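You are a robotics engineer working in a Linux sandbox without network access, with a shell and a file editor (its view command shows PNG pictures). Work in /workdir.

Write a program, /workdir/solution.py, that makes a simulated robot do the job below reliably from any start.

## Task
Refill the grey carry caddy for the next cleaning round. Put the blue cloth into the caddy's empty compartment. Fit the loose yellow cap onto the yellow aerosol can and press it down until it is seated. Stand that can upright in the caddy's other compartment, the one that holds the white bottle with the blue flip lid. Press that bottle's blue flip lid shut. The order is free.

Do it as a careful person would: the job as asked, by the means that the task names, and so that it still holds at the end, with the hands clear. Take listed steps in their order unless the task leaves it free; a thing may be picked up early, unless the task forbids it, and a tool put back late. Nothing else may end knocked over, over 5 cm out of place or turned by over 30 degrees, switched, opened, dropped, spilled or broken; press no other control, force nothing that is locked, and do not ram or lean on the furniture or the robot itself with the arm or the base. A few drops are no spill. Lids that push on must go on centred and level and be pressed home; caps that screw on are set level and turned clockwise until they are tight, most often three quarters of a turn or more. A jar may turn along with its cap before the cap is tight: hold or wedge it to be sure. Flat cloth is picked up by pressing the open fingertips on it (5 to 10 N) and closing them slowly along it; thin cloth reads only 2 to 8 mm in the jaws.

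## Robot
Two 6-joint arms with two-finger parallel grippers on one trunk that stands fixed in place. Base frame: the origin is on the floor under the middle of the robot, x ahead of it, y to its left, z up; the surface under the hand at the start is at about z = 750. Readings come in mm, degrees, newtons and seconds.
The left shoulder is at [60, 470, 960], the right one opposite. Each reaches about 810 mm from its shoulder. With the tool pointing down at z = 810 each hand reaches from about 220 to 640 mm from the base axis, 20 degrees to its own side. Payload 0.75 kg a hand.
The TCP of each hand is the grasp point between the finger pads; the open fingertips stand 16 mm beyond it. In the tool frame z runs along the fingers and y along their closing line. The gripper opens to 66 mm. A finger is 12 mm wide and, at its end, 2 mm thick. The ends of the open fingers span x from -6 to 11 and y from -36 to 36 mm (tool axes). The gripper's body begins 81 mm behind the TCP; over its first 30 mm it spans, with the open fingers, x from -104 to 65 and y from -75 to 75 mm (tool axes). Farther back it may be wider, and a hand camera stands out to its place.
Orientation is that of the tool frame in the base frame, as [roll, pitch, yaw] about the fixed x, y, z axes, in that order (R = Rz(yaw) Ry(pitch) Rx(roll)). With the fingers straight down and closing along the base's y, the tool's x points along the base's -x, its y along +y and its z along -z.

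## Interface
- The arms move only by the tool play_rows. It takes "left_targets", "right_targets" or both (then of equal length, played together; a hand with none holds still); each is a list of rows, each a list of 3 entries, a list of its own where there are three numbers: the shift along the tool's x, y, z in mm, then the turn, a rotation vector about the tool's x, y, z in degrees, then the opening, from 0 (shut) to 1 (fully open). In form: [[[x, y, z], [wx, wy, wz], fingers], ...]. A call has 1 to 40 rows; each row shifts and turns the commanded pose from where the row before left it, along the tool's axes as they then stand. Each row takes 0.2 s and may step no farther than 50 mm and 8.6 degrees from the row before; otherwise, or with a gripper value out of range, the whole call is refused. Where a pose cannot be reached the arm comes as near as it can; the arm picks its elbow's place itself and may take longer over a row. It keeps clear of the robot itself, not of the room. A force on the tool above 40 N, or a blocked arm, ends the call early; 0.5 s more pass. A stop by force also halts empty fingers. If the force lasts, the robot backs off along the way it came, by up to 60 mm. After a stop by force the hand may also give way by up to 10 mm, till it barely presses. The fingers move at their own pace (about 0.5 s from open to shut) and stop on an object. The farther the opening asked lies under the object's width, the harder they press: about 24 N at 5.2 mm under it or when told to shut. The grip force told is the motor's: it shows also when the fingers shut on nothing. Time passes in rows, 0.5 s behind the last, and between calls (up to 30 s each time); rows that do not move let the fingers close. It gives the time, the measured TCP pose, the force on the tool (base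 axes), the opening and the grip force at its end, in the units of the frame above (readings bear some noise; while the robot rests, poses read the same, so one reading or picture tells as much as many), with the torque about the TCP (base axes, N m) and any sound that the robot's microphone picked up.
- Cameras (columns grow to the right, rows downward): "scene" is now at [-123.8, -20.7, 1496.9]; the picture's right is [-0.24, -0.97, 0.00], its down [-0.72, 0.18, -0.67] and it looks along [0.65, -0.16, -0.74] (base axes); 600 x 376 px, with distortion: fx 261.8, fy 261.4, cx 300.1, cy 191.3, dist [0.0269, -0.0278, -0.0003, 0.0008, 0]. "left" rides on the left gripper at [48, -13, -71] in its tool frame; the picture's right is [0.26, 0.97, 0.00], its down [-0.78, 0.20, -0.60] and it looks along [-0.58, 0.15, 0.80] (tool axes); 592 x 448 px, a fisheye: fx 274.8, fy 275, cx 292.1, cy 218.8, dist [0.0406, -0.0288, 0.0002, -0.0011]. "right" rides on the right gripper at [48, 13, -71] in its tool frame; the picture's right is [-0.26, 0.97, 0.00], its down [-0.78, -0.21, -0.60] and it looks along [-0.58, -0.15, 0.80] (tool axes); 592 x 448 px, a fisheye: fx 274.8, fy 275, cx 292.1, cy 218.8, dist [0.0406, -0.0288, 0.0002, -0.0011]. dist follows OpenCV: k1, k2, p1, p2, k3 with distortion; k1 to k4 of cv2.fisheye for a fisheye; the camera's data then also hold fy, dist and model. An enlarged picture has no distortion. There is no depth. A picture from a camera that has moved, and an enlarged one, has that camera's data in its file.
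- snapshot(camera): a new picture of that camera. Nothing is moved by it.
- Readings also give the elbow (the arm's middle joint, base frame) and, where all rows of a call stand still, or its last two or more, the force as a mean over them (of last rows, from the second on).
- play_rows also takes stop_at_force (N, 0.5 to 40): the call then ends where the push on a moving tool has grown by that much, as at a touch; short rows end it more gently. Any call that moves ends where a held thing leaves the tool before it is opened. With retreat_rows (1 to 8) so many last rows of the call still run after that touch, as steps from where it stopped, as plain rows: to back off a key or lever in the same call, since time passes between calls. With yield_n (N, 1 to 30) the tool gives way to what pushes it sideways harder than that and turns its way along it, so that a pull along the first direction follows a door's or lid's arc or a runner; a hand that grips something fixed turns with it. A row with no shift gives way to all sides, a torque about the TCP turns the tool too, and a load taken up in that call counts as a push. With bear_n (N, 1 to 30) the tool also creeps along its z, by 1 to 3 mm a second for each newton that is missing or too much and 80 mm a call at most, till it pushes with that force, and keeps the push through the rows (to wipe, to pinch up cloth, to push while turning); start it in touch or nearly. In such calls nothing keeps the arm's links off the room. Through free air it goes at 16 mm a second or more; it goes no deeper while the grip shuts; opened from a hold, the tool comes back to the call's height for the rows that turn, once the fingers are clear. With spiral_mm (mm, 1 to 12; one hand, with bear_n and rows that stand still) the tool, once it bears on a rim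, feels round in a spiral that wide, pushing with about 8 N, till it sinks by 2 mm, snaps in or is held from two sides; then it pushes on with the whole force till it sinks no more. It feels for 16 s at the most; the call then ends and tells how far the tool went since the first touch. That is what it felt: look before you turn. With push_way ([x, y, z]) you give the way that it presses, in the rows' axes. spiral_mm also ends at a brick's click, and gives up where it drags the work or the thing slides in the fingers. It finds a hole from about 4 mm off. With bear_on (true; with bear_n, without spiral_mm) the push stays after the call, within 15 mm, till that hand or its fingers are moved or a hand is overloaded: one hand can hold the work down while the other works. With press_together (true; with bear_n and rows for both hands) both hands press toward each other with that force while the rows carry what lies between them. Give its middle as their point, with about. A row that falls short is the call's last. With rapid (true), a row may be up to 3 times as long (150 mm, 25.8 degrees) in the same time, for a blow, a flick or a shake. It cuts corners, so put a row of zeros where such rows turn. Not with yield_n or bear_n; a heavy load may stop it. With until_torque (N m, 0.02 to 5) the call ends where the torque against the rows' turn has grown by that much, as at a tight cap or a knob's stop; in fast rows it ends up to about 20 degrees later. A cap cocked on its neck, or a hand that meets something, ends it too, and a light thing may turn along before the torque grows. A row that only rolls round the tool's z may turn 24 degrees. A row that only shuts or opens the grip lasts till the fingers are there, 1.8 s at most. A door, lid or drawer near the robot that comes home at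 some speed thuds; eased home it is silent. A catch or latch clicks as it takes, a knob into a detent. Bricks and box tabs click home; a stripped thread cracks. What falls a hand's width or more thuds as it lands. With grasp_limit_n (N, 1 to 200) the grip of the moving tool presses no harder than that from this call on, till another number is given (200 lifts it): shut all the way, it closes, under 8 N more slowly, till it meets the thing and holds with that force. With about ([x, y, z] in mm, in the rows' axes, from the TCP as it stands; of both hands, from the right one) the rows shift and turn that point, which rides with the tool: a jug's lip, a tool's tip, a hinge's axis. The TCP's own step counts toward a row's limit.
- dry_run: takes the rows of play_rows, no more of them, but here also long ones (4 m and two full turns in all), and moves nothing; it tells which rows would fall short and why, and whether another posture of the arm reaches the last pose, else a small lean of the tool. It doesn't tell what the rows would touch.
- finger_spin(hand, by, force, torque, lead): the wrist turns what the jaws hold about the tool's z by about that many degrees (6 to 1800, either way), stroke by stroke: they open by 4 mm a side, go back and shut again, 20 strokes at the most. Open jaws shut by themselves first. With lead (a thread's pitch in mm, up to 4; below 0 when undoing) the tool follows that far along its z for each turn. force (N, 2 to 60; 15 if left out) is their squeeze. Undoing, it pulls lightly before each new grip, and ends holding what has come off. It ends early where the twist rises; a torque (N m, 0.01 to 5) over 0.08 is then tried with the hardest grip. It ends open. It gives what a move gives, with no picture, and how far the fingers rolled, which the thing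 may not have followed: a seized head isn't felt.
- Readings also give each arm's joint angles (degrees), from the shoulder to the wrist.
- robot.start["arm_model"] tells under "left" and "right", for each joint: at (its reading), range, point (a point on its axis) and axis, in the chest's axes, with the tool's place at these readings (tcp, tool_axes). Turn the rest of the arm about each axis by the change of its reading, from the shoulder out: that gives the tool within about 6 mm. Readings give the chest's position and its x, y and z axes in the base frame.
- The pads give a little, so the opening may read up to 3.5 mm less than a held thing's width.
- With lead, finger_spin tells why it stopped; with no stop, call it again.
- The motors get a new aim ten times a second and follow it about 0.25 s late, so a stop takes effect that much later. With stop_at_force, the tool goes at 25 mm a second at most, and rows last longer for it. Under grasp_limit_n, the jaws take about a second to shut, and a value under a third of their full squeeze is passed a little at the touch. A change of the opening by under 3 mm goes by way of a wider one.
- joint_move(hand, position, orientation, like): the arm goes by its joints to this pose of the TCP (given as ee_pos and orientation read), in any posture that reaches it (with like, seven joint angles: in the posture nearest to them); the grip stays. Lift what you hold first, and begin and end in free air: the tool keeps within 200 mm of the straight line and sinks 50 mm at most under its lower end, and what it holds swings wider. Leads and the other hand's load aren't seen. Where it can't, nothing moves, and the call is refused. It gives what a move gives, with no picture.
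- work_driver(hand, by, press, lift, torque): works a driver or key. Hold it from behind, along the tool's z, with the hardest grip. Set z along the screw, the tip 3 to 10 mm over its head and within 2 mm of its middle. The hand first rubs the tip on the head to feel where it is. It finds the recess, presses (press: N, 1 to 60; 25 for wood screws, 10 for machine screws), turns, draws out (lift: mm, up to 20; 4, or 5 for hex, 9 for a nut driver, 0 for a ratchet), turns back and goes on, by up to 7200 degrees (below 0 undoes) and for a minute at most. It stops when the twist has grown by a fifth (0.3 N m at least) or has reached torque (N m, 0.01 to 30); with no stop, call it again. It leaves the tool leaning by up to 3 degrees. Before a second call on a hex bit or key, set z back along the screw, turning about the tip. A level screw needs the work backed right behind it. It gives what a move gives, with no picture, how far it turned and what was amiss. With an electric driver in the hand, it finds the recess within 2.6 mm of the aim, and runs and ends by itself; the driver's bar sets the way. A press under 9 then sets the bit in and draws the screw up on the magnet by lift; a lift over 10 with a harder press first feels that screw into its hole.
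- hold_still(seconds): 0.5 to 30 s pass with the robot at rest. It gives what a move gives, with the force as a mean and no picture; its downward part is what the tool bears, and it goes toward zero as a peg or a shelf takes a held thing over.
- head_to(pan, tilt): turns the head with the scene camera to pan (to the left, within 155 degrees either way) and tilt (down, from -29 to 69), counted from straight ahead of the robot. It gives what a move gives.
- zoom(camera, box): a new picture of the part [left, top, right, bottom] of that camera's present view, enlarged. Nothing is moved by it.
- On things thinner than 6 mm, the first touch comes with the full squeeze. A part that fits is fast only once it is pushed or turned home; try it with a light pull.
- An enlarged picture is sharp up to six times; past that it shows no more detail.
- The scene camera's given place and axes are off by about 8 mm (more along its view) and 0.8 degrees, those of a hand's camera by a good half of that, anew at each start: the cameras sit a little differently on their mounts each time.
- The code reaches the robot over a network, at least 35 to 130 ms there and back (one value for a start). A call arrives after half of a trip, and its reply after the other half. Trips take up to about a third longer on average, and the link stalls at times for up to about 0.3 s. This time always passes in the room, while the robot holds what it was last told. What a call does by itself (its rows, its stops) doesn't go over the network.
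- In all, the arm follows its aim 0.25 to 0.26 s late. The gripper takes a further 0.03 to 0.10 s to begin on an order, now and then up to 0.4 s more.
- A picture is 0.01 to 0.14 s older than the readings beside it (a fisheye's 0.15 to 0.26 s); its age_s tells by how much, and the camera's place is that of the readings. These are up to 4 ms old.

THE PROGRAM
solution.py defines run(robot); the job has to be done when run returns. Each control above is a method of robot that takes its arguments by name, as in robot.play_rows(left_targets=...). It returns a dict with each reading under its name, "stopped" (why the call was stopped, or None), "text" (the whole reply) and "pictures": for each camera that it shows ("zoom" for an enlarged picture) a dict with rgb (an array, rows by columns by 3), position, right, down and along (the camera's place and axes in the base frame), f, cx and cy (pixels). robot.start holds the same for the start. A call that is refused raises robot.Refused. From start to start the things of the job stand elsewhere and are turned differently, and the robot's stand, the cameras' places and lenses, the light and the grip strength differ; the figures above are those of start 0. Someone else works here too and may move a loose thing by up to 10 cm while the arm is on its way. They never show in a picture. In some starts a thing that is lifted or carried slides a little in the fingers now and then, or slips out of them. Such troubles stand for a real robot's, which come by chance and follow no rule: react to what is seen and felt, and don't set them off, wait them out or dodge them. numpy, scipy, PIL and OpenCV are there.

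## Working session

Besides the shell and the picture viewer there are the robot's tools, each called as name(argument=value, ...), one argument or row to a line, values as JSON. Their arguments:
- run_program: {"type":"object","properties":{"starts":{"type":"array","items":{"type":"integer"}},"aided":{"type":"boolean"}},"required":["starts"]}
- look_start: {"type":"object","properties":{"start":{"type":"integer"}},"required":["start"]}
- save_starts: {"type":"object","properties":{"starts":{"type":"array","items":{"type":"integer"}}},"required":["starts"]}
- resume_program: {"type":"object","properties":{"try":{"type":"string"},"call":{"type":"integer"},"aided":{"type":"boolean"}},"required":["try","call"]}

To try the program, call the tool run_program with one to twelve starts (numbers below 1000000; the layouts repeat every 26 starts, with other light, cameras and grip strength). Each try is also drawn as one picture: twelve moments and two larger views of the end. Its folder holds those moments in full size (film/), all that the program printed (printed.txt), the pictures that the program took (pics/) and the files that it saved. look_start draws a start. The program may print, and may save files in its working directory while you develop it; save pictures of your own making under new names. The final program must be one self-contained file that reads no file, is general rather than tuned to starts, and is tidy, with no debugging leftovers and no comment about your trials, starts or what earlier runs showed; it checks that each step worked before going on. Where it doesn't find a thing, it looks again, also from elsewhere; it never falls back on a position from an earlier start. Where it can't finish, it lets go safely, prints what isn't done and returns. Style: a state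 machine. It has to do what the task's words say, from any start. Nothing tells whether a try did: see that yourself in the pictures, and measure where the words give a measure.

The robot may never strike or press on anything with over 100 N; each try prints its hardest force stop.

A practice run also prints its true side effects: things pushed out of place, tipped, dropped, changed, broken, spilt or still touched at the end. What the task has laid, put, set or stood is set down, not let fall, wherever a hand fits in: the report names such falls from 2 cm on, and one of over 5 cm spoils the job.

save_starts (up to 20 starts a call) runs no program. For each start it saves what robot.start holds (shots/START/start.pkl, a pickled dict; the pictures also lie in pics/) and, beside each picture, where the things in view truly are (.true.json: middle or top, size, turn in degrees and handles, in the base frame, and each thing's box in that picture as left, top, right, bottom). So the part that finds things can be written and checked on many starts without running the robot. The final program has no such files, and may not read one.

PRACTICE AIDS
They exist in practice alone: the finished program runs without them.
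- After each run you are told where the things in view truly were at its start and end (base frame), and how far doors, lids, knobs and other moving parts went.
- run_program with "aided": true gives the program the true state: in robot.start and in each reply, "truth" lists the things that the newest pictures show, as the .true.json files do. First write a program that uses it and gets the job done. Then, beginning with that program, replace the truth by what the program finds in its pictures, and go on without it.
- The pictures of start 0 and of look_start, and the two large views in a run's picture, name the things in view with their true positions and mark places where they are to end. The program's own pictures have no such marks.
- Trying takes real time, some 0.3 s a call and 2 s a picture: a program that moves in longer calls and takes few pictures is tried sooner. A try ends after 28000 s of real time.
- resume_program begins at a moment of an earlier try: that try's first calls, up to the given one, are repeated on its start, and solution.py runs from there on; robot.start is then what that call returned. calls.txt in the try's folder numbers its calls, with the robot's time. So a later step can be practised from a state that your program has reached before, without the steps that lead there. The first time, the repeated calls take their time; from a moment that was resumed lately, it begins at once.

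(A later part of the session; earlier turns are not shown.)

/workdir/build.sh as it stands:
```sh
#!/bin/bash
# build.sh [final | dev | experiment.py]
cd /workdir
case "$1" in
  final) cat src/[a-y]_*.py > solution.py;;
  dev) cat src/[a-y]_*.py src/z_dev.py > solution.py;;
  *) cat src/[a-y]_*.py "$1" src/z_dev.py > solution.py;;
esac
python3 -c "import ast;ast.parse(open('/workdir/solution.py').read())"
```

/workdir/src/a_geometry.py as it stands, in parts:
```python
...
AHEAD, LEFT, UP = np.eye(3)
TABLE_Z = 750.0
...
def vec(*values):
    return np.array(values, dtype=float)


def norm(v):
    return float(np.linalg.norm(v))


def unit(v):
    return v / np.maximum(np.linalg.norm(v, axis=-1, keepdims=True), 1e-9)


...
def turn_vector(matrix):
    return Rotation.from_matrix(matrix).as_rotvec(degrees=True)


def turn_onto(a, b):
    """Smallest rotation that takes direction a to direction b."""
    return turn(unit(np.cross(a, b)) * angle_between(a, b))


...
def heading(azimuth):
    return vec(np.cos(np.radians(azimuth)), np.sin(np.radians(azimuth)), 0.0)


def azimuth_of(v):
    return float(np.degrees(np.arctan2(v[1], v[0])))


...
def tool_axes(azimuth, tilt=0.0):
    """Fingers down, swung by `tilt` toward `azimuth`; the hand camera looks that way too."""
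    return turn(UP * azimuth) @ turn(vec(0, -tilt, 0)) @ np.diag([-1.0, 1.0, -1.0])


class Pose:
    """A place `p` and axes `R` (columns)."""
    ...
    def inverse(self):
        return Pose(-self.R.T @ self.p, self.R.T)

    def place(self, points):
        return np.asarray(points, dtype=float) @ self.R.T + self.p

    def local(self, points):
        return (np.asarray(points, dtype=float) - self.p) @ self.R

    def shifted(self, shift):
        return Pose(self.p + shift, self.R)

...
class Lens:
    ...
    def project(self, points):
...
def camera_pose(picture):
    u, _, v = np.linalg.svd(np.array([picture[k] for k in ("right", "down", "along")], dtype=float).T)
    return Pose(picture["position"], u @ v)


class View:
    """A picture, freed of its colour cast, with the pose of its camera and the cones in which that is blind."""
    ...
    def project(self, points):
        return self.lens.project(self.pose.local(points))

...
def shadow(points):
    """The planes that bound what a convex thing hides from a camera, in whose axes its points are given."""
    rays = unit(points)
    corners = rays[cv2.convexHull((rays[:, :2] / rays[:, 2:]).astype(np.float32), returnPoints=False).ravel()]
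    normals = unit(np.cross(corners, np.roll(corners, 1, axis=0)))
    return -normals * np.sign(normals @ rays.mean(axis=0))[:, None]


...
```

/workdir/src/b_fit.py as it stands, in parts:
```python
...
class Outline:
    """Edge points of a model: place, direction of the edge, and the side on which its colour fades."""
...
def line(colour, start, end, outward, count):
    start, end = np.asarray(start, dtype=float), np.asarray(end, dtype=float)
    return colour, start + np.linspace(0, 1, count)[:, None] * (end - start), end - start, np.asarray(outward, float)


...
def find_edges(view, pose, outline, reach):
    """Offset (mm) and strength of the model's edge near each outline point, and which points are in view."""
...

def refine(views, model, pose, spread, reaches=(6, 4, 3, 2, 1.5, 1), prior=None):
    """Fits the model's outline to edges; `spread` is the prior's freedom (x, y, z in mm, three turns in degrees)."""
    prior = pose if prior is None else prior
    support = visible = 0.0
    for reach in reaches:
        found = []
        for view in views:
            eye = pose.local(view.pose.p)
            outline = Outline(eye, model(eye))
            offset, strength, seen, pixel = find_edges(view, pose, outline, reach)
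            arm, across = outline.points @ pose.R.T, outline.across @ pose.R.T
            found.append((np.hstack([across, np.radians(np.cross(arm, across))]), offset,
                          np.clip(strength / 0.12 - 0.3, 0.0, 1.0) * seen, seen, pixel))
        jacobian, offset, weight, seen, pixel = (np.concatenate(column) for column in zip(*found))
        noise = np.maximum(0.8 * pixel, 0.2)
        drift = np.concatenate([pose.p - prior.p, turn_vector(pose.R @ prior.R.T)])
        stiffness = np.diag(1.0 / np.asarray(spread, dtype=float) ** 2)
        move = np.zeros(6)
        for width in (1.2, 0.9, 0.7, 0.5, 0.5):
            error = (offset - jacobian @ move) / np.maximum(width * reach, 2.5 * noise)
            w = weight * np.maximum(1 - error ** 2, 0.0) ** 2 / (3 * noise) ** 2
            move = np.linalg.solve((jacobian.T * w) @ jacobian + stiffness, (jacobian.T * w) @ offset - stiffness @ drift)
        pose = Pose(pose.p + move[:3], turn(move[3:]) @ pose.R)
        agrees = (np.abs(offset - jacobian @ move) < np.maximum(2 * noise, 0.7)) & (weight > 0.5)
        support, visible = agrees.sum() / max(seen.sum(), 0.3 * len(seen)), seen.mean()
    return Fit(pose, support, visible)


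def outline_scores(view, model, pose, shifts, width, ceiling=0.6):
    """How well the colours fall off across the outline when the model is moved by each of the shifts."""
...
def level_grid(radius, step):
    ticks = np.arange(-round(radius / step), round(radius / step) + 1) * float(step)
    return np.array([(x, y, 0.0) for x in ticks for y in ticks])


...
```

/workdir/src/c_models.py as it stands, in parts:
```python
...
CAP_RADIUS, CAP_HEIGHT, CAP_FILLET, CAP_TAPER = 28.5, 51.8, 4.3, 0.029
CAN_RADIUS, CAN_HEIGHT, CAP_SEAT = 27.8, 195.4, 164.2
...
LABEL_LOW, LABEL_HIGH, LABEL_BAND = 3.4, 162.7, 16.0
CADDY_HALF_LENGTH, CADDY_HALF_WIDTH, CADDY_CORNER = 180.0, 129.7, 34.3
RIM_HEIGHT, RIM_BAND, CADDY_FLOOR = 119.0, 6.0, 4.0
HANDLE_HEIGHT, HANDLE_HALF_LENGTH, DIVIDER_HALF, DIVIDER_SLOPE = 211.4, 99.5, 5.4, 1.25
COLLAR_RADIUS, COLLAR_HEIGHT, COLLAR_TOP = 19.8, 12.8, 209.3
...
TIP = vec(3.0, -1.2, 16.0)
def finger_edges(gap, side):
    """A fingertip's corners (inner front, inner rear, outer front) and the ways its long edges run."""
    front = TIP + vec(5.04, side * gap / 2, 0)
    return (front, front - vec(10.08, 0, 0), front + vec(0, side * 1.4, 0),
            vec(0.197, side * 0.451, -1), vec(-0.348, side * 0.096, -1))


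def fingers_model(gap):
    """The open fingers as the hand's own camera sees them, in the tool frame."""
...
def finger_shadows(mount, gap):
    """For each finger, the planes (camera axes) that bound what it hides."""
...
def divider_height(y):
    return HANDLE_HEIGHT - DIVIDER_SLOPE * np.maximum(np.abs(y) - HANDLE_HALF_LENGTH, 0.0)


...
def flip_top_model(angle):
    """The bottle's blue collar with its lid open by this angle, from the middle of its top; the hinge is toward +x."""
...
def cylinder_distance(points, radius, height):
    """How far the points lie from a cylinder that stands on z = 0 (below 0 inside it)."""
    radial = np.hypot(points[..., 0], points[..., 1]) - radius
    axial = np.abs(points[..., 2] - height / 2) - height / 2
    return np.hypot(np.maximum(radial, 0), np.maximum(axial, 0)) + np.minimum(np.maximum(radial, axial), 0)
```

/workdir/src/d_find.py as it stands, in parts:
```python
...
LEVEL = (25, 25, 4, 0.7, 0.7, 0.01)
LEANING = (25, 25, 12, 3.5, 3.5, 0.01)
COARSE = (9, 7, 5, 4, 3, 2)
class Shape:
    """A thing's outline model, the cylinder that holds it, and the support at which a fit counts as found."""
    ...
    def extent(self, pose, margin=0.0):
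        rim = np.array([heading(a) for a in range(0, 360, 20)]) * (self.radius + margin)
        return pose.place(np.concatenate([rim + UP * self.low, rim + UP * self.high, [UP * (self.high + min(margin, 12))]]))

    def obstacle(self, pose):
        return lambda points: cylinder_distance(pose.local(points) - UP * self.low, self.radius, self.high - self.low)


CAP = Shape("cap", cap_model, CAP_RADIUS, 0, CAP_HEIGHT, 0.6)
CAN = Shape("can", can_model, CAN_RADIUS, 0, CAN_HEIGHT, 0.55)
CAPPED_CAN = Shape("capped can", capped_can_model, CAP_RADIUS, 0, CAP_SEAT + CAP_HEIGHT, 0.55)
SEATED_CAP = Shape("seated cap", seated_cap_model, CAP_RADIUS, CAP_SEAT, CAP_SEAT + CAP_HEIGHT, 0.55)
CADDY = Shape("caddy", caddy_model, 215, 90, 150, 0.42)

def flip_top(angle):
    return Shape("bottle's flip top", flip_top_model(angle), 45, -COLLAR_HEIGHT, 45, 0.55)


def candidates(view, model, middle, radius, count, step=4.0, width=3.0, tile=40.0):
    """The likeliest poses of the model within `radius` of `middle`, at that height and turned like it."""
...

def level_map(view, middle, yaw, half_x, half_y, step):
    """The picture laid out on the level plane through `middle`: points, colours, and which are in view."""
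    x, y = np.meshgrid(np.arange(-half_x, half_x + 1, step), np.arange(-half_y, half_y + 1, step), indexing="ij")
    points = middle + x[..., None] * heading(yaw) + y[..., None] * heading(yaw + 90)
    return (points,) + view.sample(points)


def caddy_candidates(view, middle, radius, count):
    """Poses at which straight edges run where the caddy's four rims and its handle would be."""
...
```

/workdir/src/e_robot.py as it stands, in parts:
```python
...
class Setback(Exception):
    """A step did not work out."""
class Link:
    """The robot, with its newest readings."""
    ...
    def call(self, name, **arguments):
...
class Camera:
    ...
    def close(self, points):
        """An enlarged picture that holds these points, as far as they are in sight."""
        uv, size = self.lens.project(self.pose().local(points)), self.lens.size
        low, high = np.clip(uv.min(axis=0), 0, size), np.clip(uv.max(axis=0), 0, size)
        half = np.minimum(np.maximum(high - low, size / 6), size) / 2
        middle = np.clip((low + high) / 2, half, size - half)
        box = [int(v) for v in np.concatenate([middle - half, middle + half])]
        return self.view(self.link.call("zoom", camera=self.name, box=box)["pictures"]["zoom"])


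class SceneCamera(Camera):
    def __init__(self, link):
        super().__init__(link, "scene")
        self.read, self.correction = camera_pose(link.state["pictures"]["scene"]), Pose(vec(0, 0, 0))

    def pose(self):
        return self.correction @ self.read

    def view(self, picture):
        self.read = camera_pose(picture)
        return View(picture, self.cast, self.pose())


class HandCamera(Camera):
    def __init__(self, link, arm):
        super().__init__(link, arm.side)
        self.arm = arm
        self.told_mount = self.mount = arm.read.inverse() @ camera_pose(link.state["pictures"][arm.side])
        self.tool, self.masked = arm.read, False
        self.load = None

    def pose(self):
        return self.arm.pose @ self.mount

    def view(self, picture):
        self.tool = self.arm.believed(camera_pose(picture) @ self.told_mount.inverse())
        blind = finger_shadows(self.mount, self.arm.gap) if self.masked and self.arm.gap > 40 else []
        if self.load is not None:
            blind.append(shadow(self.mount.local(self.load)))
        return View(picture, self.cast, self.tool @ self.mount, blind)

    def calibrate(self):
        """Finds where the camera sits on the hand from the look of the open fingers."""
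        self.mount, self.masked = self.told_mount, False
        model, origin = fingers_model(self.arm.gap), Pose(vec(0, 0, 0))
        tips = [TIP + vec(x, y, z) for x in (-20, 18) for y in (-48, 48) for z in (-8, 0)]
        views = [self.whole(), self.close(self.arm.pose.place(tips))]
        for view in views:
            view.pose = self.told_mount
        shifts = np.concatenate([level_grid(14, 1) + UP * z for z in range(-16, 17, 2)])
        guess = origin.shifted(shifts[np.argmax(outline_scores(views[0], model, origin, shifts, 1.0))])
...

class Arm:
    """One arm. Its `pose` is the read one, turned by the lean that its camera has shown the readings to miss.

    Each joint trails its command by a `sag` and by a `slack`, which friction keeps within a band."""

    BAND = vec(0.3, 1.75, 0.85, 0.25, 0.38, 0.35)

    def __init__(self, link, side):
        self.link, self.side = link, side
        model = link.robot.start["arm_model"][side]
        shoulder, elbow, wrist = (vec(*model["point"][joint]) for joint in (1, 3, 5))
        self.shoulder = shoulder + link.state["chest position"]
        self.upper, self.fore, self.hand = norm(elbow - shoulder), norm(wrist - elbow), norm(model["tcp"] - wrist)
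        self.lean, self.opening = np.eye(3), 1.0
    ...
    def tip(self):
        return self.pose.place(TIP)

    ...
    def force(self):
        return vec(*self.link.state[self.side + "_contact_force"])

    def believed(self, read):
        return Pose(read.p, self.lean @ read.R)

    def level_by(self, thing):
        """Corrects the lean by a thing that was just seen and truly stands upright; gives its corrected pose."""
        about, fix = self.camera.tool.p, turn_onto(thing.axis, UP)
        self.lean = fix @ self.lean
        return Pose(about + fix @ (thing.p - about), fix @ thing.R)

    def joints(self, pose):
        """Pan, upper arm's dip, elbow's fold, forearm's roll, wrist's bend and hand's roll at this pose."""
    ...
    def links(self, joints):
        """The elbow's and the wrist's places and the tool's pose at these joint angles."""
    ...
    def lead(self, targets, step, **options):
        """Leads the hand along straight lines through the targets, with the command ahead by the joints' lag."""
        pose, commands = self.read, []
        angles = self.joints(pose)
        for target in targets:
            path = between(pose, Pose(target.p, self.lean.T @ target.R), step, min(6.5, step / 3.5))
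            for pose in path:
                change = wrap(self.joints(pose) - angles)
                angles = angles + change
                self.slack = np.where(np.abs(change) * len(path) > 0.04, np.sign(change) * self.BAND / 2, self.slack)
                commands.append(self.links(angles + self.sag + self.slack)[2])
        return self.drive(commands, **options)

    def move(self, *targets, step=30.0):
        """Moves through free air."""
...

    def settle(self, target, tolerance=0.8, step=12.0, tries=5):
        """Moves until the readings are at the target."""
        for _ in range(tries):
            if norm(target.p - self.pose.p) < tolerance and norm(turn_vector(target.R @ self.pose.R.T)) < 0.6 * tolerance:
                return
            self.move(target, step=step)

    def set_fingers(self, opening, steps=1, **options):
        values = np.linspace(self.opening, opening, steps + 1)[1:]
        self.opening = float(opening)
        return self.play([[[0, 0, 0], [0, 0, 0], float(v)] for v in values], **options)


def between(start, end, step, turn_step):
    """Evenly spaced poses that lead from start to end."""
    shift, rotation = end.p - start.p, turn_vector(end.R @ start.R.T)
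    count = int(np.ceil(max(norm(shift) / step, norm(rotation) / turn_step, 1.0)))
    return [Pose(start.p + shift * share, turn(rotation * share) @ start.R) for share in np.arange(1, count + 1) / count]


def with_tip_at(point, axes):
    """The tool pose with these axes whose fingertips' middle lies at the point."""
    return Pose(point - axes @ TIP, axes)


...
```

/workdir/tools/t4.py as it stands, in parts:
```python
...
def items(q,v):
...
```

View /workdir/view/a.png

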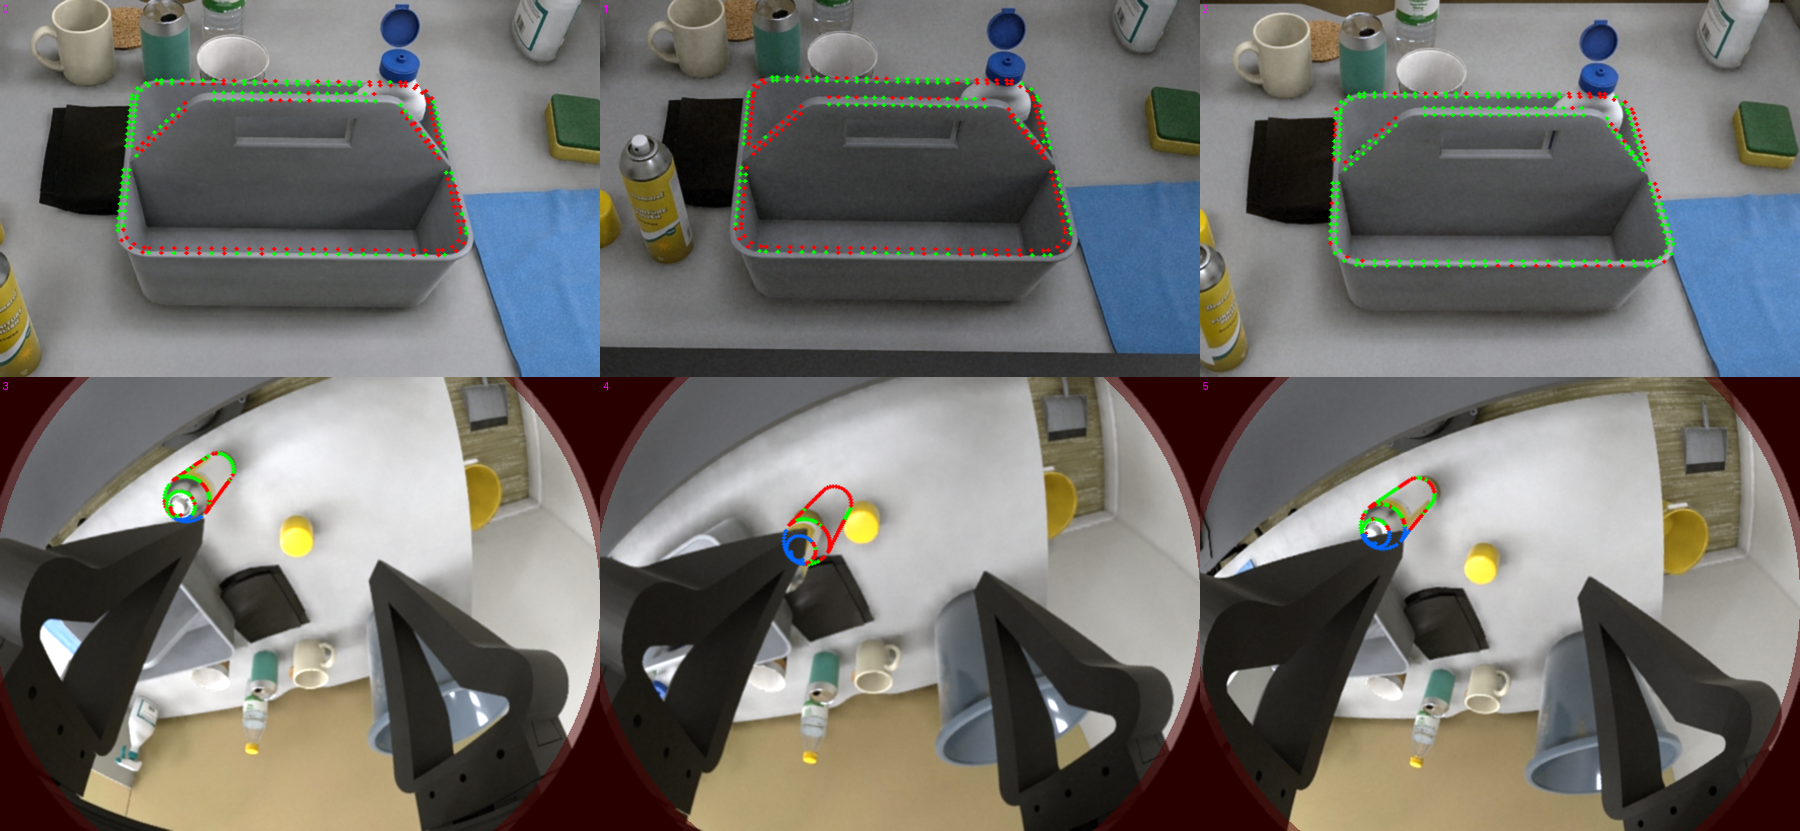

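```bash
cd /workdir && python3 - <<'EOF'
s=open('src/d_find.py').read()
s=s.replace('''CAP = Shape("cap", cap_model, CAP_RADIUS, 0, CAP_HEIGHT, 0.6)
CAN = Shape("can", can_model, CAN_RADIUS, 0, CAN_HEIGHT, 0.55)''','''CAP = Shape("cap", cap_model, CAP_RADIUS, 0, CAP_HEIGHT, 0.55)
CAN = Shape("can", can_model, CAN_RADIUS, 0, CAN_HEIGHT, 0.48)''').replace('215, 90, 150, 0.42)','215, 90, 150, 0.5)')
s=s.replace('''def level_map(''','''def polished(view, model, guess, spread):
    """The best of the fits that start at the guess and a little to its sides, nearer and farther."""
    across, _, along = view.pose.R.T
    ray = unit(guess.p - view.pose.p)
    depth = min(3.0 * spread[2], 0.02 * norm(guess.p - view.pose.p))
    shifts = [ray * depth * d + 4.0 * (across * a + np.cross(along, across) * b)
              for d in (0, -1, 1) for a, b in ((0, 0), (1, 0), (-1, 0), (0, 1), (0, -1))]
    return max((refine([view], model, guess.shifted(shift), spread, prior=guess) for shift in shifts),
               key=lambda fit: fit.support * min(fit.visible, 0.6))


def measure(camera, shape, guess, spread):
    """Fits the thing in a close picture of where it is thought to be."""
    return polished(camera.close(shape.extent(guess, 14)), shape.model, guess, spread)


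def find(camera, shape, middle, radius, spread):
    """The thing's pose within about `radius` of `middle`, or None."""
    wide = camera.close(shape.extent(middle, radius))
    for rough in ranked_fits(wide, shape.model, candidates(wide, shape.model, middle, radius, 8), spread)[:2]:
        if rough.support > 0.6 * shape.support:
            fit = measure(camera, shape, rough.pose, spread)
            if shape.shown_by(fit):
                return fit.pose
    return None


def level_map(''')
s=s.replace('''    def obstacle(self, pose):''','''    def shown_by(self, fit):
        return fit.support >= self.support and fit.visible >= 0.3

    def obstacle(self, pose):''')
open('src/d_find.py','w').write(s)

s=open('src/b_fit.py').read()
s=s.replace("reaches=(6, 4, 3, 2, 1.5, 1)","reaches=(5, 4, 3, 2, 1.5, 1)")
open('src/b_fit.py','w').write(s)

s=open('src/e_robot.py').read()
s=s.replace('''        half = np.minimum(np.maximum(high - low, size / 6), size) / 2
''','''        if np.all(high - low > 0.6 * size):
            return self.whole()
        half = np.minimum(np.maximum(high - low, size / 6), size) / 2
''')
a=s.index('class SceneCamera'); b=s.index('class Arm:')
s=s[:a]+'''class SceneCamera(Camera):
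    """The head's camera; `screen` holds the points of a thing that may stand in front of what is looked for."""

    def __init__(self, link):
        super().__init__(link, "scene")
        self.read, self.correction = camera_pose(link.state["pictures"]["scene"]), Pose(vec(0, 0, 0))
        self.screen = None

    def pose(self):
        return self.correction @ self.read

    def view(self, picture):
        self.read = camera_pose(picture)
        blind = [] if self.screen is None else [shadow(self.pose().local(self.screen))]
        return View(picture, self.cast, self.pose(), blind)

    def level_by(self, thing):
        """Corrects the camera's pose by a large thing that truly stands on the table; gives its corrected pose."""
        fix = Pose((*thing.p[:2], TABLE_Z), turn_onto(thing.axis, UP)) @ Pose(-thing.p)
        self.correction = fix @ self.correction
        return fix @ thing


class HandCamera(Camera):
    """A hand's camera; `load` holds the points (tool frame) of a held thing that hides what lies behind it."""

    def __init__(self, link, arm):
        super().__init__(link, arm.side)
        self.arm, self.tool, self.load, self.trust = arm, arm.read, None, 0.0
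        self.told_mount = self.mount = arm.read.inverse() @ camera_pose(link.state["pictures"][arm.side])

    def pose(self):
        return self.arm.pose @ self.mount

    def view(self, picture):
        self.tool = self.arm.believed(camera_pose(picture) @ self.told_mount.inverse())
        blind = finger_shadows(self.mount, self.arm.gap)
        if self.load is not None:
            blind.append(shadow(self.mount.local(self.load)))
        return View(picture, self.cast, self.tool @ self.mount, blind)

    def calibrate(self):
        """Finds where the camera sits on the hand from the look of the open fingers, unless that is well known."""
        if self.trust > 0.75:
            return
        model, origin = fingers_model(self.arm.gap), Pose(vec(0, 0, 0))
        tips = [TIP + vec(x, y, z) for x in (-20, 18) for y in (-48, 48) for z in (-8, 0)]
        views = [self.whole(), self.close(self.arm.pose.place(tips))]
        for view in views:
            view.pose, view.blind = self.told_mount, []
        shifts = np.concatenate([level_grid(14, 1) + UP * z for z in range(-16, 17, 2)])
        guess = origin.shifted(shifts[np.argmax(outline_scores(views[0], model, origin, shifts, 1.0))])
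        fit = refine(views, model, guess, (6, 6, 6, 0.4, 0.4, 0.4), (3, 2, 1, 1, 0.6), origin)
        if fit.support > max(self.trust, 0.4):
            self.mount, self.trust = fit.pose.inverse() @ self.told_mount, fit.support


'''+s[b:]
s=s.replace('''    def settle(self, target, tolerance=0.8, step=12.0, tries=5):''','''    def swing(self, target):
        """Travels far, turning each joint evenly, and never lower than where it begins or ends."""
        start, end = self.joints(self.read), self.joints(self.unleaned(target))
        shares = np.linspace(0, 1, 2 + int(np.abs(end - start).max() / 25))[1:-1]
        via = [self.believed(self.links(start + (end - start) * share)[2]) for share in shares]
        lowest = min(self.pose.p[2], target.p[2])
        self.move(*[pose.shifted(UP * max(lowest - pose.p[2], 0)) for pose in via], target)

    def settle(self, target, tolerance=1.0, step=12.0, tries=4):''')
s=s.replace('''    def level_by(self, thing):
        """Corrects the lean''','''    def unleaned(self, pose):
        return Pose(pose.p, self.lean.T @ pose.R)

    def level_by(self, thing):
        """Corrects the lean''')
s=s.replace("between(pose, Pose(target.p, self.lean.T @ target.R), step","between(pose, self.unleaned(target), step")
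s=s.replace("BAND = vec(0.3, 1.75, 0.85, 0.25, 0.38, 0.35)","BAND = vec(0.25, 1.6, 0.75, 0.2, 0.3, 0.3)")
a=s.index('def with_tip_at')
s=s[:a]+'''def hand_at(place, axes, point=TIP):
    """The tool pose with these axes that has this point of the tool frame at the place."""
    return Pose(place - axes @ point, axes)


def carrying(held, place, axes):
    """The tool pose, with about these axes, that stands the held thing upright at the place."""
    return hand_at(place, turn_onto(axes @ held.axis, UP) @ axes, held.p)
'''
open('src/e_robot.py','w').write(s)
EOF
cat > src/f_plan.py <<'EOF'


# ---------------------------------------------------------------- choosing how to hold the hand

HAND_BOXES = [((-27, 22), (-75, 75), (-113, -81)), ((22, 66), (-26, 0), (-100, -60)),
              ((-104, -27), (-22, 22), (-158, -104)), ((-30, 36), (-28, 28), (-235, -113))]
STAND_EDGE, STAND_TOP, COLUMN_RADIUS = 175.0, 835.0, 70.0


def hand_points(arm, gap):
    """Points on the hand's body, cameras and fingers, in the tool frame."""
    points = []
    for box in HAND_BOXES:
        ticks = [np.linspace(low, high, 2 + (high - low) // 20) for low, high in box]
        points.append(np.stack(np.meshgrid(*ticks), axis=-1).reshape(-1, 3) * (1, 1 if arm.side == "left" else -1, 1))
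    for side in (-1, 1):
        front, rear, outer, front_run, rear_run = finger_edges(gap, side)
        runs = np.arange(0, 91, 10)[:, None]
        points += [outer + runs * front_run, rear + runs * rear_run, rear + runs * front_run * (-1, 1, 1)]
    return np.concatenate(points)


def caddy_obstacle(caddy):
    def distance(points):
        x, y, z = np.moveaxis(caddy.local(points), -1, 0)
        corner = CADDY_CORNER - RIM_BAND / 2 - WALL_SLOPE * (RIM_HEIGHT - np.clip(z, 0, RIM_HEIGHT))
        a, b = np.abs(x) - CADDY_HALF_WIDTH + CADDY_CORNER, np.abs(y) - CADDY_HALF_LENGTH + CADDY_CORNER
        ring = np.hypot(np.maximum(a, 0), np.maximum(b, 0)) + np.minimum(np.maximum(a, b), 0) - corner
        walls = np.hypot(ring, np.maximum(z - RIM_HEIGHT, 0)) - RIM_BAND / 2
        over = np.maximum(z - divider_height(y), 0) * np.where(np.abs(y) > HANDLE_HALF_LENGTH, 0.65, 1.0)
        divider = np.linalg.norm([x, over, np.maximum(np.abs(y) - CADDY_HALF_LENGTH, 0)], axis=0) - DIVIDER_HALF
        return np.minimum(walls, divider)
    return distance


def robot_obstacle(arm):
    """The robot's own stand and the column of this arm."""
    def distance(points):
        stand = np.hypot(np.maximum(points[:, 0] - STAND_EDGE, 0), np.maximum(points[:, 2] - STAND_TOP, 0))
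        return np.minimum(stand, cylinder_distance(points - arm.shoulder * (1, 1, 0), COLUMN_RADIUS, arm.shoulder[2] + 60))
    return distance


def comfort(arm, pose):
    """By how many degrees the pose keeps the arm from its limits and from a straight elbow or wrist."""
    read = arm.unleaned(pose)
    _, dip, fold, roll, bend, spin = arm.joints(read)
    out = norm((read.p - read.axis * arm.hand - arm.shoulder)[:2])
    return min(-12 - dip, fold - 24, 150 - fold, 120 - abs(roll), bend - 12, 120 - bend, 165 - abs(spin), (out - 110) / 3)


def merit(arm, route, body, obstacles):
    """How much room (mm) the body has along the route and how easy that is for the arm; below 0 it won't do."""
    poses = route[:1] + [pose for a, b in zip(route, route[1:]) for pose in between(a, b, 25.0, 12.0)]
    ease = min(comfort(arm, pose) for pose in poses)
    if ease < 0:
        return ease - 100
    points = np.concatenate([pose.place(body) for pose in poses])
    room = min(float(obstacle(points).min()) for obstacle in obstacles + [robot_obstacle(arm)])
    return room - 3 if room < 3 else min(room, 30) + 0.25 * min(room, 60) + min(ease, 15)


def choose(options, rate, cost):
    """The option whose merit, less its cost, is greatest."""
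    rated = [(rate(*option), option) for option in options]
    usable = [(value - cost(*option), option) for value, option in rated if value >= 0]
    if not usable:
        raise Setback("there is no room for the hand")
    return max(usable)[1]
EOF
sed -i 's/^RIM_HEIGHT, RIM_BAND, CADDY_FLOOR = 119.0, 6.0, 4.0/RIM_HEIGHT, RIM_BAND, CADDY_FLOOR, WALL_SLOPE, COMPARTMENT_X = 119.0, 6.0, 4.5, 0.138, 58.5/' src/c_models.py
cat > src/g_job.py <<'EOF'


# ---------------------------------------------------------------- the job

PARK = {"left": Pose((280, 500, 1130), tool_axes(0)), "right": Pose((250, -500, 1150), tool_axes(0))}
CLEAR_Z = {"left": 1005.0, "right": 1030.0}
GRIP = TIP - UP * 7
CAP_GRIP_Z, CAN_GRIP_Z = 31.0, 146.0
HELD = (6, 6, 8, 4, 4, 4)
NEAR = (10, 10, 6, 1.5, 1.5, 0.01)


def heard(reply, *sounds):
    return any(sound in line for line in reply["text"].splitlines() if line.startswith("heard") for sound in sounds)


def raised(arm, pose):
    """The pose, lifted until the fingertips clear everything on the table."""
    return pose.shifted(UP * max(CLEAR_Z[arm.side] - pose.place(TIP)[2], 0.0))


def radial(arm, place):
    return azimuth_of(place - arm.shoulder)


def sight_line(arm, point):
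    """Points (tool frame) between the hand's camera and this point."""
    return np.linspace(arm.camera.mount.p, point, 12)


def grasp_pose(thing, height, axes, stand_off=0.0):
    return hand_at(thing.p + UP * height - axes[:, 2] * stand_off, axes, GRIP)


def grasp_route(arm, thing, height, axes):
    hover = grasp_pose(thing, height, axes, 115)
    return [raised(arm, hover), hover, grasp_pose(thing, height, axes)]


def press(arm, aim, depth, force, sounds=(), stride=2.5):
    """Leads the hand down past `aim` until it pushes with the force or a sound is heard; tells which happened."""
    base = arm.force[2]
    for travel in np.arange(stride, depth + stride / 2, stride):
        reply = arm.lead([aim.shifted(-UP * travel)], 5.0)
        if heard(reply, *sounds):
            return "sound"
        if reply["stopped"] or arm.force[2] - base > force:
            return "force"
    return None


class Job:
    def __init__(self, robot):
        self.link = Link(robot)
        self.scene, self.left, self.right = SceneCamera(self.link), Arm(self.link, "left"), Arm(self.link, "right")
        self.caddy = self.can = self.cap = self.top = self.cloth = self.held = None

    def park(self, arm):
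        if norm(arm.pose.p - PARK[arm.side].p) > 25:
            if arm.tip[2] < CLEAR_Z[arm.side] - 10:
                arm.move(raised(arm, arm.pose))
            arm.swing(PARK[arm.side])

    def prepare(self):
        for arm in (self.right, self.left):
            self.park(arm)
        self.link.call("head_to", pan=0, tilt=52)

    def find_caddy(self):
        whole = self.scene.whole()
        guesses = caddy_candidates(whole, vec(400, -50, TABLE_Z), 200, 6)
        for rough in ranked_fits(whole, caddy_model, guesses, (25, 25, 8, 0.7, 0.7, 4))[:3]:
            fit = measure(self.scene, CADDY, rough.pose, (25, 25, 12, 1, 1, 4))
            if CADDY.shown_by(fit):
                self.caddy = self.scene.level_by(fit.pose)
                return
        raise Setback("the caddy was not found")

    def find_on_table(self, shape, behind=None):
        self.scene.screen = behind
        pose = find(self.scene, shape, Pose((370, 230, TABLE_Z)), 240, LEVEL)
        self.scene.screen = None
        return pose and Pose((*pose.p[:2], TABLE_Z))

    def take(self, arm, shape, thing, height, axes):
        """Closes in on a standing thing by the hand's camera and grips it; gives its pose in the tool frame."""
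        arm.swing(grasp_route(arm, thing, height, axes)[0])
        arm.camera.calibrate()
        for stand_off, radius, leeway in ((115, 130, 40), (62 if height > 100 else 42, 40, 14), (0, 20, 8)):
            seen = find(arm.camera, shape, thing, radius, LEANING if radius > 100 else NEAR)
            if seen is None:
                raise Setback(f"the {shape.name} is not where it was seen")
            seen = arm.level_by(seen)
            if norm((seen.p - thing.p)[:2]) > leeway:
                raise Setback(f"the {shape.name} is now {norm(seen.p - thing.p):.0f} mm from where it was seen")
            thing = seen
            arm.settle(grasp_pose(thing, height, axes, stand_off), 3.0 if stand_off > 100 else 1.2, 15.0 if stand_off else 9.0)
        fit = measure(arm.camera, shape, thing, NEAR)
        if not shape.shown_by(fit) or norm((fit.pose.p - thing.p)[:2]) > 6:
            raise Setback(f"the {shape.name} is not between the fingers")
        thing = fit.pose
        arm.settle(grasp_pose(thing, height, axes), 2.0)
        arm.set_fingers(0.8, 2)
        arm.set_fingers(0.0)
        if abs(arm.gap - 55.5) > 3.5:
            raise Setback(f"the fingers missed the {shape.name}")
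        return thing

    def weigh_up(self, arm, shape):
        """Measures anew how the thing sits in the fingers."""
        arm.camera.load = None
        fit = measure(arm.camera, shape, arm.pose @ self.held, HELD)
        if not shape.shown_by(fit):
            raise Setback(f"the {shape.name} has shifted in the fingers")
        self.held = arm.camera.tool.inverse() @ fit.pose
        arm.camera.load = shape.extent(self.held, 1.0)

    def let_go(self, arm, stand_off):
        arm.lead([arm.pose], 10.0)
        arm.set_fingers(0.75)
        arm.set_fingers(1.0, 3)
        self.held = arm.camera.load = None
        arm.move(arm.pose.shifted(-arm.pose.axis * stand_off), step=12.0)

    def pick_cap(self):
        arm, cap = self.left, self.cap
        obstacles = [CAN.obstacle(self.can), caddy_obstacle(self.caddy)]
        body = np.concatenate([hand_points(arm, 66), sight_line(arm, GRIP)])

        def rate(azimuth, tilt):
            route = grasp_route(arm, cap, CAP_GRIP_Z, tool_axes(azimuth, tilt))
            return merit(arm, route + [route[-1].shifted(UP * 235)], body, obstacles)

        ahead = radial(arm, cap.p)
        azimuth, self.tilt = choose([(ahead + a, t) for a in range(-150, 151, 10) for t in (8, 16, 24, 32)], rate,
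                                    lambda a, t: 0.04 * abs(a - ahead) + 0.7 * t)
        self.cap = self.take(arm, CAP, cap, CAP_GRIP_Z, tool_axes(azimuth, self.tilt))
        self.held = arm.pose.inverse() @ self.cap
        arm.move(arm.pose.shifted(UP * 235), step=20.0)
        self.weigh_up(arm, CAP)

    def fit_cap(self):
        arm, can = self.left, self.can

        def route(azimuth):
            axes = carrying(self.held, can.p, tool_axes(azimuth, self.tilt)).R
            beside = hand_at(can.p + UP * LABEL_HIGH, axes, vec(4, -70, 112))
            return [beside.shifted(UP * max(225 - ((beside @ self.held).p - can.p)[2], 0))] + [
                carrying(self.held, can.p + UP * z, axes) for z in (210, CAP_SEAT)]

        ahead = radial(arm, can.p)
        azimuth, = choose([(ahead + a,) for a in range(-90, 91, 10)],
                          lambda a: merit(arm, [arm.pose] + route(a), hand_points(arm, 56), []), lambda a: 0.08 * abs(a - ahead))
        arm.move(route(azimuth)[0], step=22.0)
        self.weigh_up(arm, CAP)
        seen = find(arm.camera, CAN, can, 120, LEANING)
        if seen is None:
            raise Setback("the can is not where it was seen")
        can = arm.level_by(seen)
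        axes = route(azimuth)[0].R
        for z, leeway in ((210, 10), (182, 5)):
            arm.settle(carrying(self.held, can.p + UP * z, axes), 1.5)
            self.weigh_up(arm, CAP)
            fit = measure(arm.camera, CAN, can, (10, 10, 2.5, 1.0, 1.0, 0.01))
            if not CAN.shown_by(fit) or norm(fit.pose.place(UP * CAP_SEAT) - can.place(UP * CAP_SEAT)) > leeway:
                raise Setback("the can is not under the cap")
            can = arm.level_by(fit.pose)
        aim = carrying(self.held, can.p + UP * (CAP_SEAT + 11), axes)
        arm.settle(aim, 1.0)
        felt = press(arm, aim, 30, 17, ["snap", "click"])
        print("pressed", felt, (arm.pose @ self.held).p - can.p)
        if felt == "sound":
            press(arm, arm.pose, 7.5, 5)
        self.let_go(arm, 50)

    def can_route(self, held, azimuth, tilt, along):
        """The tool poses that bring the held can over the caddy's end and down into its far compartment."""
        axes, lift = tool_axes(self.caddy.yaw + azimuth, tilt), RIM_HEIGHT + 26
        return [carrying(held, self.caddy.place((COMPARTMENT_X, y, z)), axes)
                for y, z in ((CADDY_HALF_LENGTH + 50, lift), (along, lift), (along, CADDY_FLOOR))]

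    def plan_can(self, held, tilt):
        arm = self.left
        body = np.concatenate([hand_points(arm, 66), CAPPED_CAN.extent(held)])

        def rate(azimuth, along):
            route = self.can_route(held, azimuth, tilt, along)
            away = route[-1].shifted(-route[-1].axis * 70)
            return min(merit(arm, route, body, [caddy_obstacle(self.caddy)]),
                       merit(arm, [route[-1], away], hand_points(arm, 66), [caddy_obstacle(self.caddy)]))
        return max((rate(azimuth, along), azimuth, along) for azimuth in range(-110, -49, 5) for along in (95, 110))

    def pick_can(self):
        arm, can = self.left, self.can
        body = hand_points(arm, 66)

        def held_with(tilt):
            return grasp_pose(can, CAN_GRIP_Z, tool_axes(0, tilt)).inverse() @ can

        plans = {tilt: self.plan_can(held_with(tilt), tilt) for tilt in (35, 42, 49, 56)}

        def rate(azimuth, tilt):
            value, *plan = plans[tilt]
            route = grasp_route(arm, can, CAN_GRIP_Z, tool_axes(azimuth, tilt))
            route += [route[-1].shifted(UP * (RIM_HEIGHT + 26)), self.can_route(held_with(tilt), plan[0], tilt, plan[1])[0]]
            own = merit(arm, route, body, [caddy_obstacle(self.caddy)])
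            return own + 2 * value if min(own, value) >= 0 else -1

        azimuth, self.tilt = choose([(a, t) for a in range(-170, 61, 10) for t in plans], rate,
                                    lambda a, t: 0.04 * abs(a + 70) + 0.3 * t)
        print("can plan", azimuth, self.tilt, plans)
        self.can = self.take(arm, CAPPED_CAN, can, CAN_GRIP_Z, tool_axes(azimuth, self.tilt))
        self.held = arm.pose.inverse() @ self.can
        arm.move(arm.pose.shifted(UP * (RIM_HEIGHT + 26)), step=14.0)
        self.weigh_up(arm, CAPPED_CAN)

    def stand_can(self):
        arm = self.left
        _, azimuth, along = self.plan_can(self.held, self.tilt)
        arm.move(self.can_route(self.held, azimuth, self.tilt, along)[0], step=18.0)
        self.weigh_up(arm, CAPPED_CAN)
        expected = arm.pose @ self.held
        seen = find(self.scene, CAPPED_CAN, expected, 35, (20, 20, 10, 3, 3, 0.01))
        if seen is None:
            raise Setback("the held can was not seen by the caddy")
        arm.lean = turn_onto(expected.axis, seen.axis) @ arm.lean
        offset = (arm.pose @ self.held).p - seen.p
        print("offset", offset, "tilt", turn_vector(turn_onto(expected.axis, seen.axis)))
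        _, over, down = (pose.shifted(offset) for pose in self.can_route(self.held, azimuth, self.tilt, along))
        arm.settle(over, 2.5)
        fit = measure(self.scene, SEATED_CAP, (arm.pose @ self.held).shifted(-offset), (20, 20, 4, 1, 1, 0.01))
        print("over", self.caddy.local(fit.pose.p), fit.support)
        arm.move(down.shifted(UP * 60), step=12.0)
        arm.settle(down.shifted(UP * 16), 2.0)
        self.weigh_up(arm, CAPPED_CAN)
        felt = press(arm, down.shifted(UP * 16), 32, 7)
        print("stood", felt, arm.pose.p - down.p)
        self.let_go(arm, 75)

    def find_top(self):
        """The bottle's collar and the angle of its lid."""
        middle = Pose(self.caddy.place((COMPARTMENT_X, -70, COLLAR_TOP)), self.caddy.R)
        wide = self.scene.close(flip_top(0).extent(middle, 90))
        guess = max((ranked_fits(wide, flip_top_model(a), candidates(wide, flip_top_model(a), middle, 90, 3), LEVEL)[0]
                     for a in (0, 120)), key=lambda fit: fit.support).pose
        return self.read_lid(self.scene, guess, (25, 25, 4, 0.7, 0.7, 12))

    def read_lid(self, camera, guess, spread):
        view = camera.close(flip_top(0).extent(guess, 8))
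        fits = {angle: refine([view], flip_top_model(angle), guess, spread, COARSE + (1.5, 1)) for angle in LID_ANGLES}
        angle = max(fits, key=lambda a: fits[a].support)
        print("lid", {a: round(f.support, 2) for a, f in fits.items()})
        if not flip_top(angle).shown_by(fits[angle]):
            raise Setback("the bottle's flip top was not found")
        return fits[angle].pose, angle

    def shut_lid(self):
        arm, top = self.right, self.top

        def route(top, azimuth, tilt):
            return [hand_at(top.place((x, 0, z)), tool_axes(azimuth, min(tilt, t))) for x, z, t in LID_PATH]

        azimuth, tilt = choose([(top.yaw + a, t) for a in range(-30, 41, 10) for t in (10, 16, 22, 28)],
                               lambda a, t: merit(arm, route(top, a, t), hand_points(arm, 0), [caddy_obstacle(self.caddy)]),
                               lambda a, t: 0.1 * abs(a - top.yaw) + 0.5 * t)
        print("lid plan", azimuth, tilt)
        axes = tool_axes(azimuth, max(tilt, 16))
        arm.swing(hand_at(top.p + UP * 85 - heading(azimuth) * 45, axes))
        arm.camera.calibrate()
        for back, up, radius in ((22, 58, 50), (None, None, 16)):
            seen = find(arm.camera, flip_top(self.lid_angle), top, radius, (25, 25, 12, 3, 3, 8))
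            if seen is None:
                raise Setback("the bottle's flip top is not where it was seen")
            top = arm.level_by(seen)
            if back:
                arm.settle(hand_at(top.p + UP * up - heading(azimuth) * back, axes), 2.5)
        arm.set_fingers(0.0)
        above, behind, *sweep, on_lid = route(top, azimuth, tilt)
        arm.move(arm.pose.shifted(UP * 4), above, step=20.0)
        arm.settle(behind, 2.0)
        for pose in sweep + [on_lid]:
            arm.lead([pose], 5.0)
            self.scene.close(flip_top(0).extent(self.top, 30)); print(top.local(arm.tip))
        felt = press(arm, on_lid, 35, 22, ["snap", "click"])
        print("lid pressed", felt, top.local(arm.tip))
        self.scene.close(flip_top(0).extent(self.top, 30))
        arm.move(on_lid.shifted(UP * 45), step=12.0)
        arm.set_fingers(1.0)


LID_ANGLES = (0, 8, 20, 40, 60, 80, 100, 120, 140)
LID_PATH = [(66, 58, 90), (66, 26, 90), (34, 32, 90), (14, 31, 90), (0, 24, 16), (-8, 16, 10)]
EOF
cat > exp4.py <<'EOF'

def run(robot):
    J = Job(robot)
    J.prepare(); J.find_caddy()
    J.top, J.lid_angle = J.find_top()
    J.shut_lid(); J.park(J.right); J.find_top()
    J.can = J.find_on_table(CAN); J.cap = J.find_on_table(CAP, CAN.extent(J.can, 1))
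    print('can', J.can.p, 'cap', J.cap.p)
    J.pick_cap(); J.fit_cap(); J.park(J.left)
    J.can = J.find_on_table(CAPPED_CAN)
    J.pick_can(); J.stand_can(); J.park(J.left)
    find(J.scene, SEATED_CAP, Pose(J.caddy.place((58, 100, 4))), 40, LEVEL)
EOF
cat > src/z_dev.py <<'EOF'


# ---- development hooks
import pickle as _pk, traceback as _tb
_LOG = []
np.set_printoptions(suppress=True, linewidth=200, precision=1)
_call = Link.call
_OUT = open('log.txt', 'w')
_print = print
def print(*a):
    _print(*a, file=_OUT); _OUT.flush()
def _logged_call(self, name, **a):
    r = _call(self, name, **a)
    self.n = getattr(self, 'n', 0) + 1
    if 'truth' in r: self.truth = r['truth']
    if name == 'play_rows':
        h = 'left' if 'left_targets' in a else 'right'
        known = ('time', 'left_', 'right_', 'chest', 'head', 'left j', 'right j')
        extra = [l for l in r['text'].split('\n') if not l.startswith(known)]
        print('   #%d %.0fs %s%d' % (self.n, r['time'], h[0], len(a[h + '_targets'])), r[h + '_ee_pos'], np.round(r[h + '_orientation']).astype(int), 'F', np.round(r[h + '_contact_force']).astype(int), 'g', r[h + '_finger_gap'], {k: v for k, v in a.items() if 'targets' not in k} or '', ('!! ' + str(extra)) if extra else '')
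    return r
Link.call = _logged_call
def _keep(views, model, f, pose, tag):
    name = getattr(model, '__qualname__', '?').split('.')[0].replace('_model', '')
    print('      fit%d %s %s' % (len(_LOG), tag, name), f.pose.p, 'tilt', turn_vector(f.pose.R), 'sup %.2f vis %.2f' % (f.support, f.visible), 'moved', f.pose.p - pose.p)
    ims = []
    for v in views:
        if not hasattr(v, '_saved'):
            v._saved = dict(rgb=np.clip(v.rgb, 0, 255).astype(np.uint8), lens=dict(v.lens.__dict__), blind=v.blind)
        eye = f.pose.local(v.pose.p); o = Outline(eye, model(eye)); off, st, seen, px = find_edges(v, f.pose, o, 1.5)
        ims.append(dict(view=v._saved, pose=(v.pose.p, v.pose.R), uv=v.project(f.pose.place(o.points)).astype(np.float32), ok=(np.abs(off) < np.maximum(.7, 1.6 * px)) & (st > .096), seen=seen))
    _LOG.append(dict(name=name, views=ims, start=(pose.p, pose.R), fit=(f.pose.p, f.pose.R), support=f.support, visible=f.visible))
_polished, _ranked, _refine = polished, ranked_fits, refine
def polished(view, model, guess, spread):
    f = _polished(view, model, guess, spread); _keep([view], model, f, guess, 'close'); return f
def ranked_fits(view, model, guesses, spread):
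    fs = _ranked(view, model, guesses, spread)
    if fs: _keep([view], model, fs[0], fs[0].pose, 'wide')
    return fs
def refine(views, model, pose, *a, **k):
    f = _refine(views, model, pose, *a, **k)
    if len(views) > 1: _keep(views, model, f, pose, 'calib')
    return f
_choose = choose
def choose(options, rate, cost):
    o = _choose(options, rate, cost); print('   chose', np.array(o), 'merit %.1f' % rate(*o)); return o
_run = run
def run(robot):
    try:
        _run(robot)
    except Exception:
        print(_tb.format_exc()); _print(_tb.format_exc()[-600:])
    finally:
        _pk.dump(_LOG, open('fits.pkl', 'wb'))
EOF
./build.sh exp4.py
```

```text
(no output)
```

run_program(
  starts=[3],
  aided=true,
)

```text
start 3: the program ran to its end; ended at 129 s after 118 calls; force stops 1, the hardest at 40 N; side effects: polish is still touched; picture: runs/011_start3/film.png
truly, at the start (base frame, mm): cleaning cloth middle [370.0, -502.0, 753.0], its own corners [[232.0, -382.0, 753.0], [249.0, -638.0, 753.0], [507.0, -622.0, 754.0], [490.0, -365.0, 755.0]], 100% lying open; caddy top [381.0, -140.0, 755.0], turned -90.0 degrees; furniture polish can middle [226.0, 166.0, 847.0], turned 71.0 degrees; cream cleaner flip lid middle [532.0, -251.0, 977.0], turned to 120.0 degrees (shut 0.0, open 150.0); cream cleaner middle [498.0, -250.0, 857.0], turned -90.0 degrees; carry caddy middle [440.0, -140.0, 856.0], turned -90.0 degrees
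truly, at the end (base frame, mm): cleaning cloth middle [370.0, -502.0, 753.0], its own corners [[232.0, -382.0, 753.0], [249.0, -638.0, 753.0], [507.0, -622.0, 754.0], [490.0, -365.0, 755.0]], 100% lying open; caddy top [381.0, -140.0, 755.0], turned -90.0 degrees; furniture polish can middle [498.0, -28.0, 946.0], turned 73.0 degrees; cream cleaner flip lid middle [498.0, -251.0, 965.0], turned to -0.0 degrees (shut 0.0, open 150.0); lid middle [499.0, -31.0, 1038.0], turned -116.0 degrees; carry caddy middle [440.0, -140.0, 856.0], turned -90.0 degrees; paper cup middle [620.0, -80.0, 806.0], turned -90.0 degrees; spare bin bag middle [558.0, 75.0, 761.0]; cream cleaner middle [498.0, -250.0, 857.0], turned -90.0 degrees; empty can middle [710.0, 10.0, 807.0], turned -90.0 degrees; lid middle [810.0, -70.0, 960.0], turned -90.0 degrees; mug middle [720.0, 140.0, 797.0], turned 110.0 degrees; water bottle middle [810.0, -70.0, 856.0], turned -90.0 degrees; coaster middle [820.0, 80.0, 753.0], turned -90.0 degrees
truly, parts that move: cream cleaner flip lid turns from 0 (shut) to 150 (open) degrees: 120 at the start, -0 to 120 on the way, -0 at the end; spray bottle trigger turns from 0 (shut) to 20 (open) degrees: -0 at the start, -0 to -0 on the way, -0 at the end
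ot)
    ~~~~^^^^^^^
  File "solution.py", line 1272, in run
    J.pick_can(); J.stand_can(); J.park(J.left)
                  ~~~~~~~~~~~^^
  File "solution.py", line 1202, in stand_can
    arm.move(down.shifted(UP * 60), step=12.0)
    ~~~~~~~~^^^^^^^^^^^^^^^^^^^^^^^^^^^^^^^^^^
  File "solution.py", line 859, in move
    raise Setback(f"the {self.side} arm was stopped: {reply['stopped']}")
<run_path>.Setback: the left arm was stopped: stopped in row 4 (left hand): the force on the tool passed its limit at 40 N (the readings are from after the stop); the commanded pose is now the measured one
```

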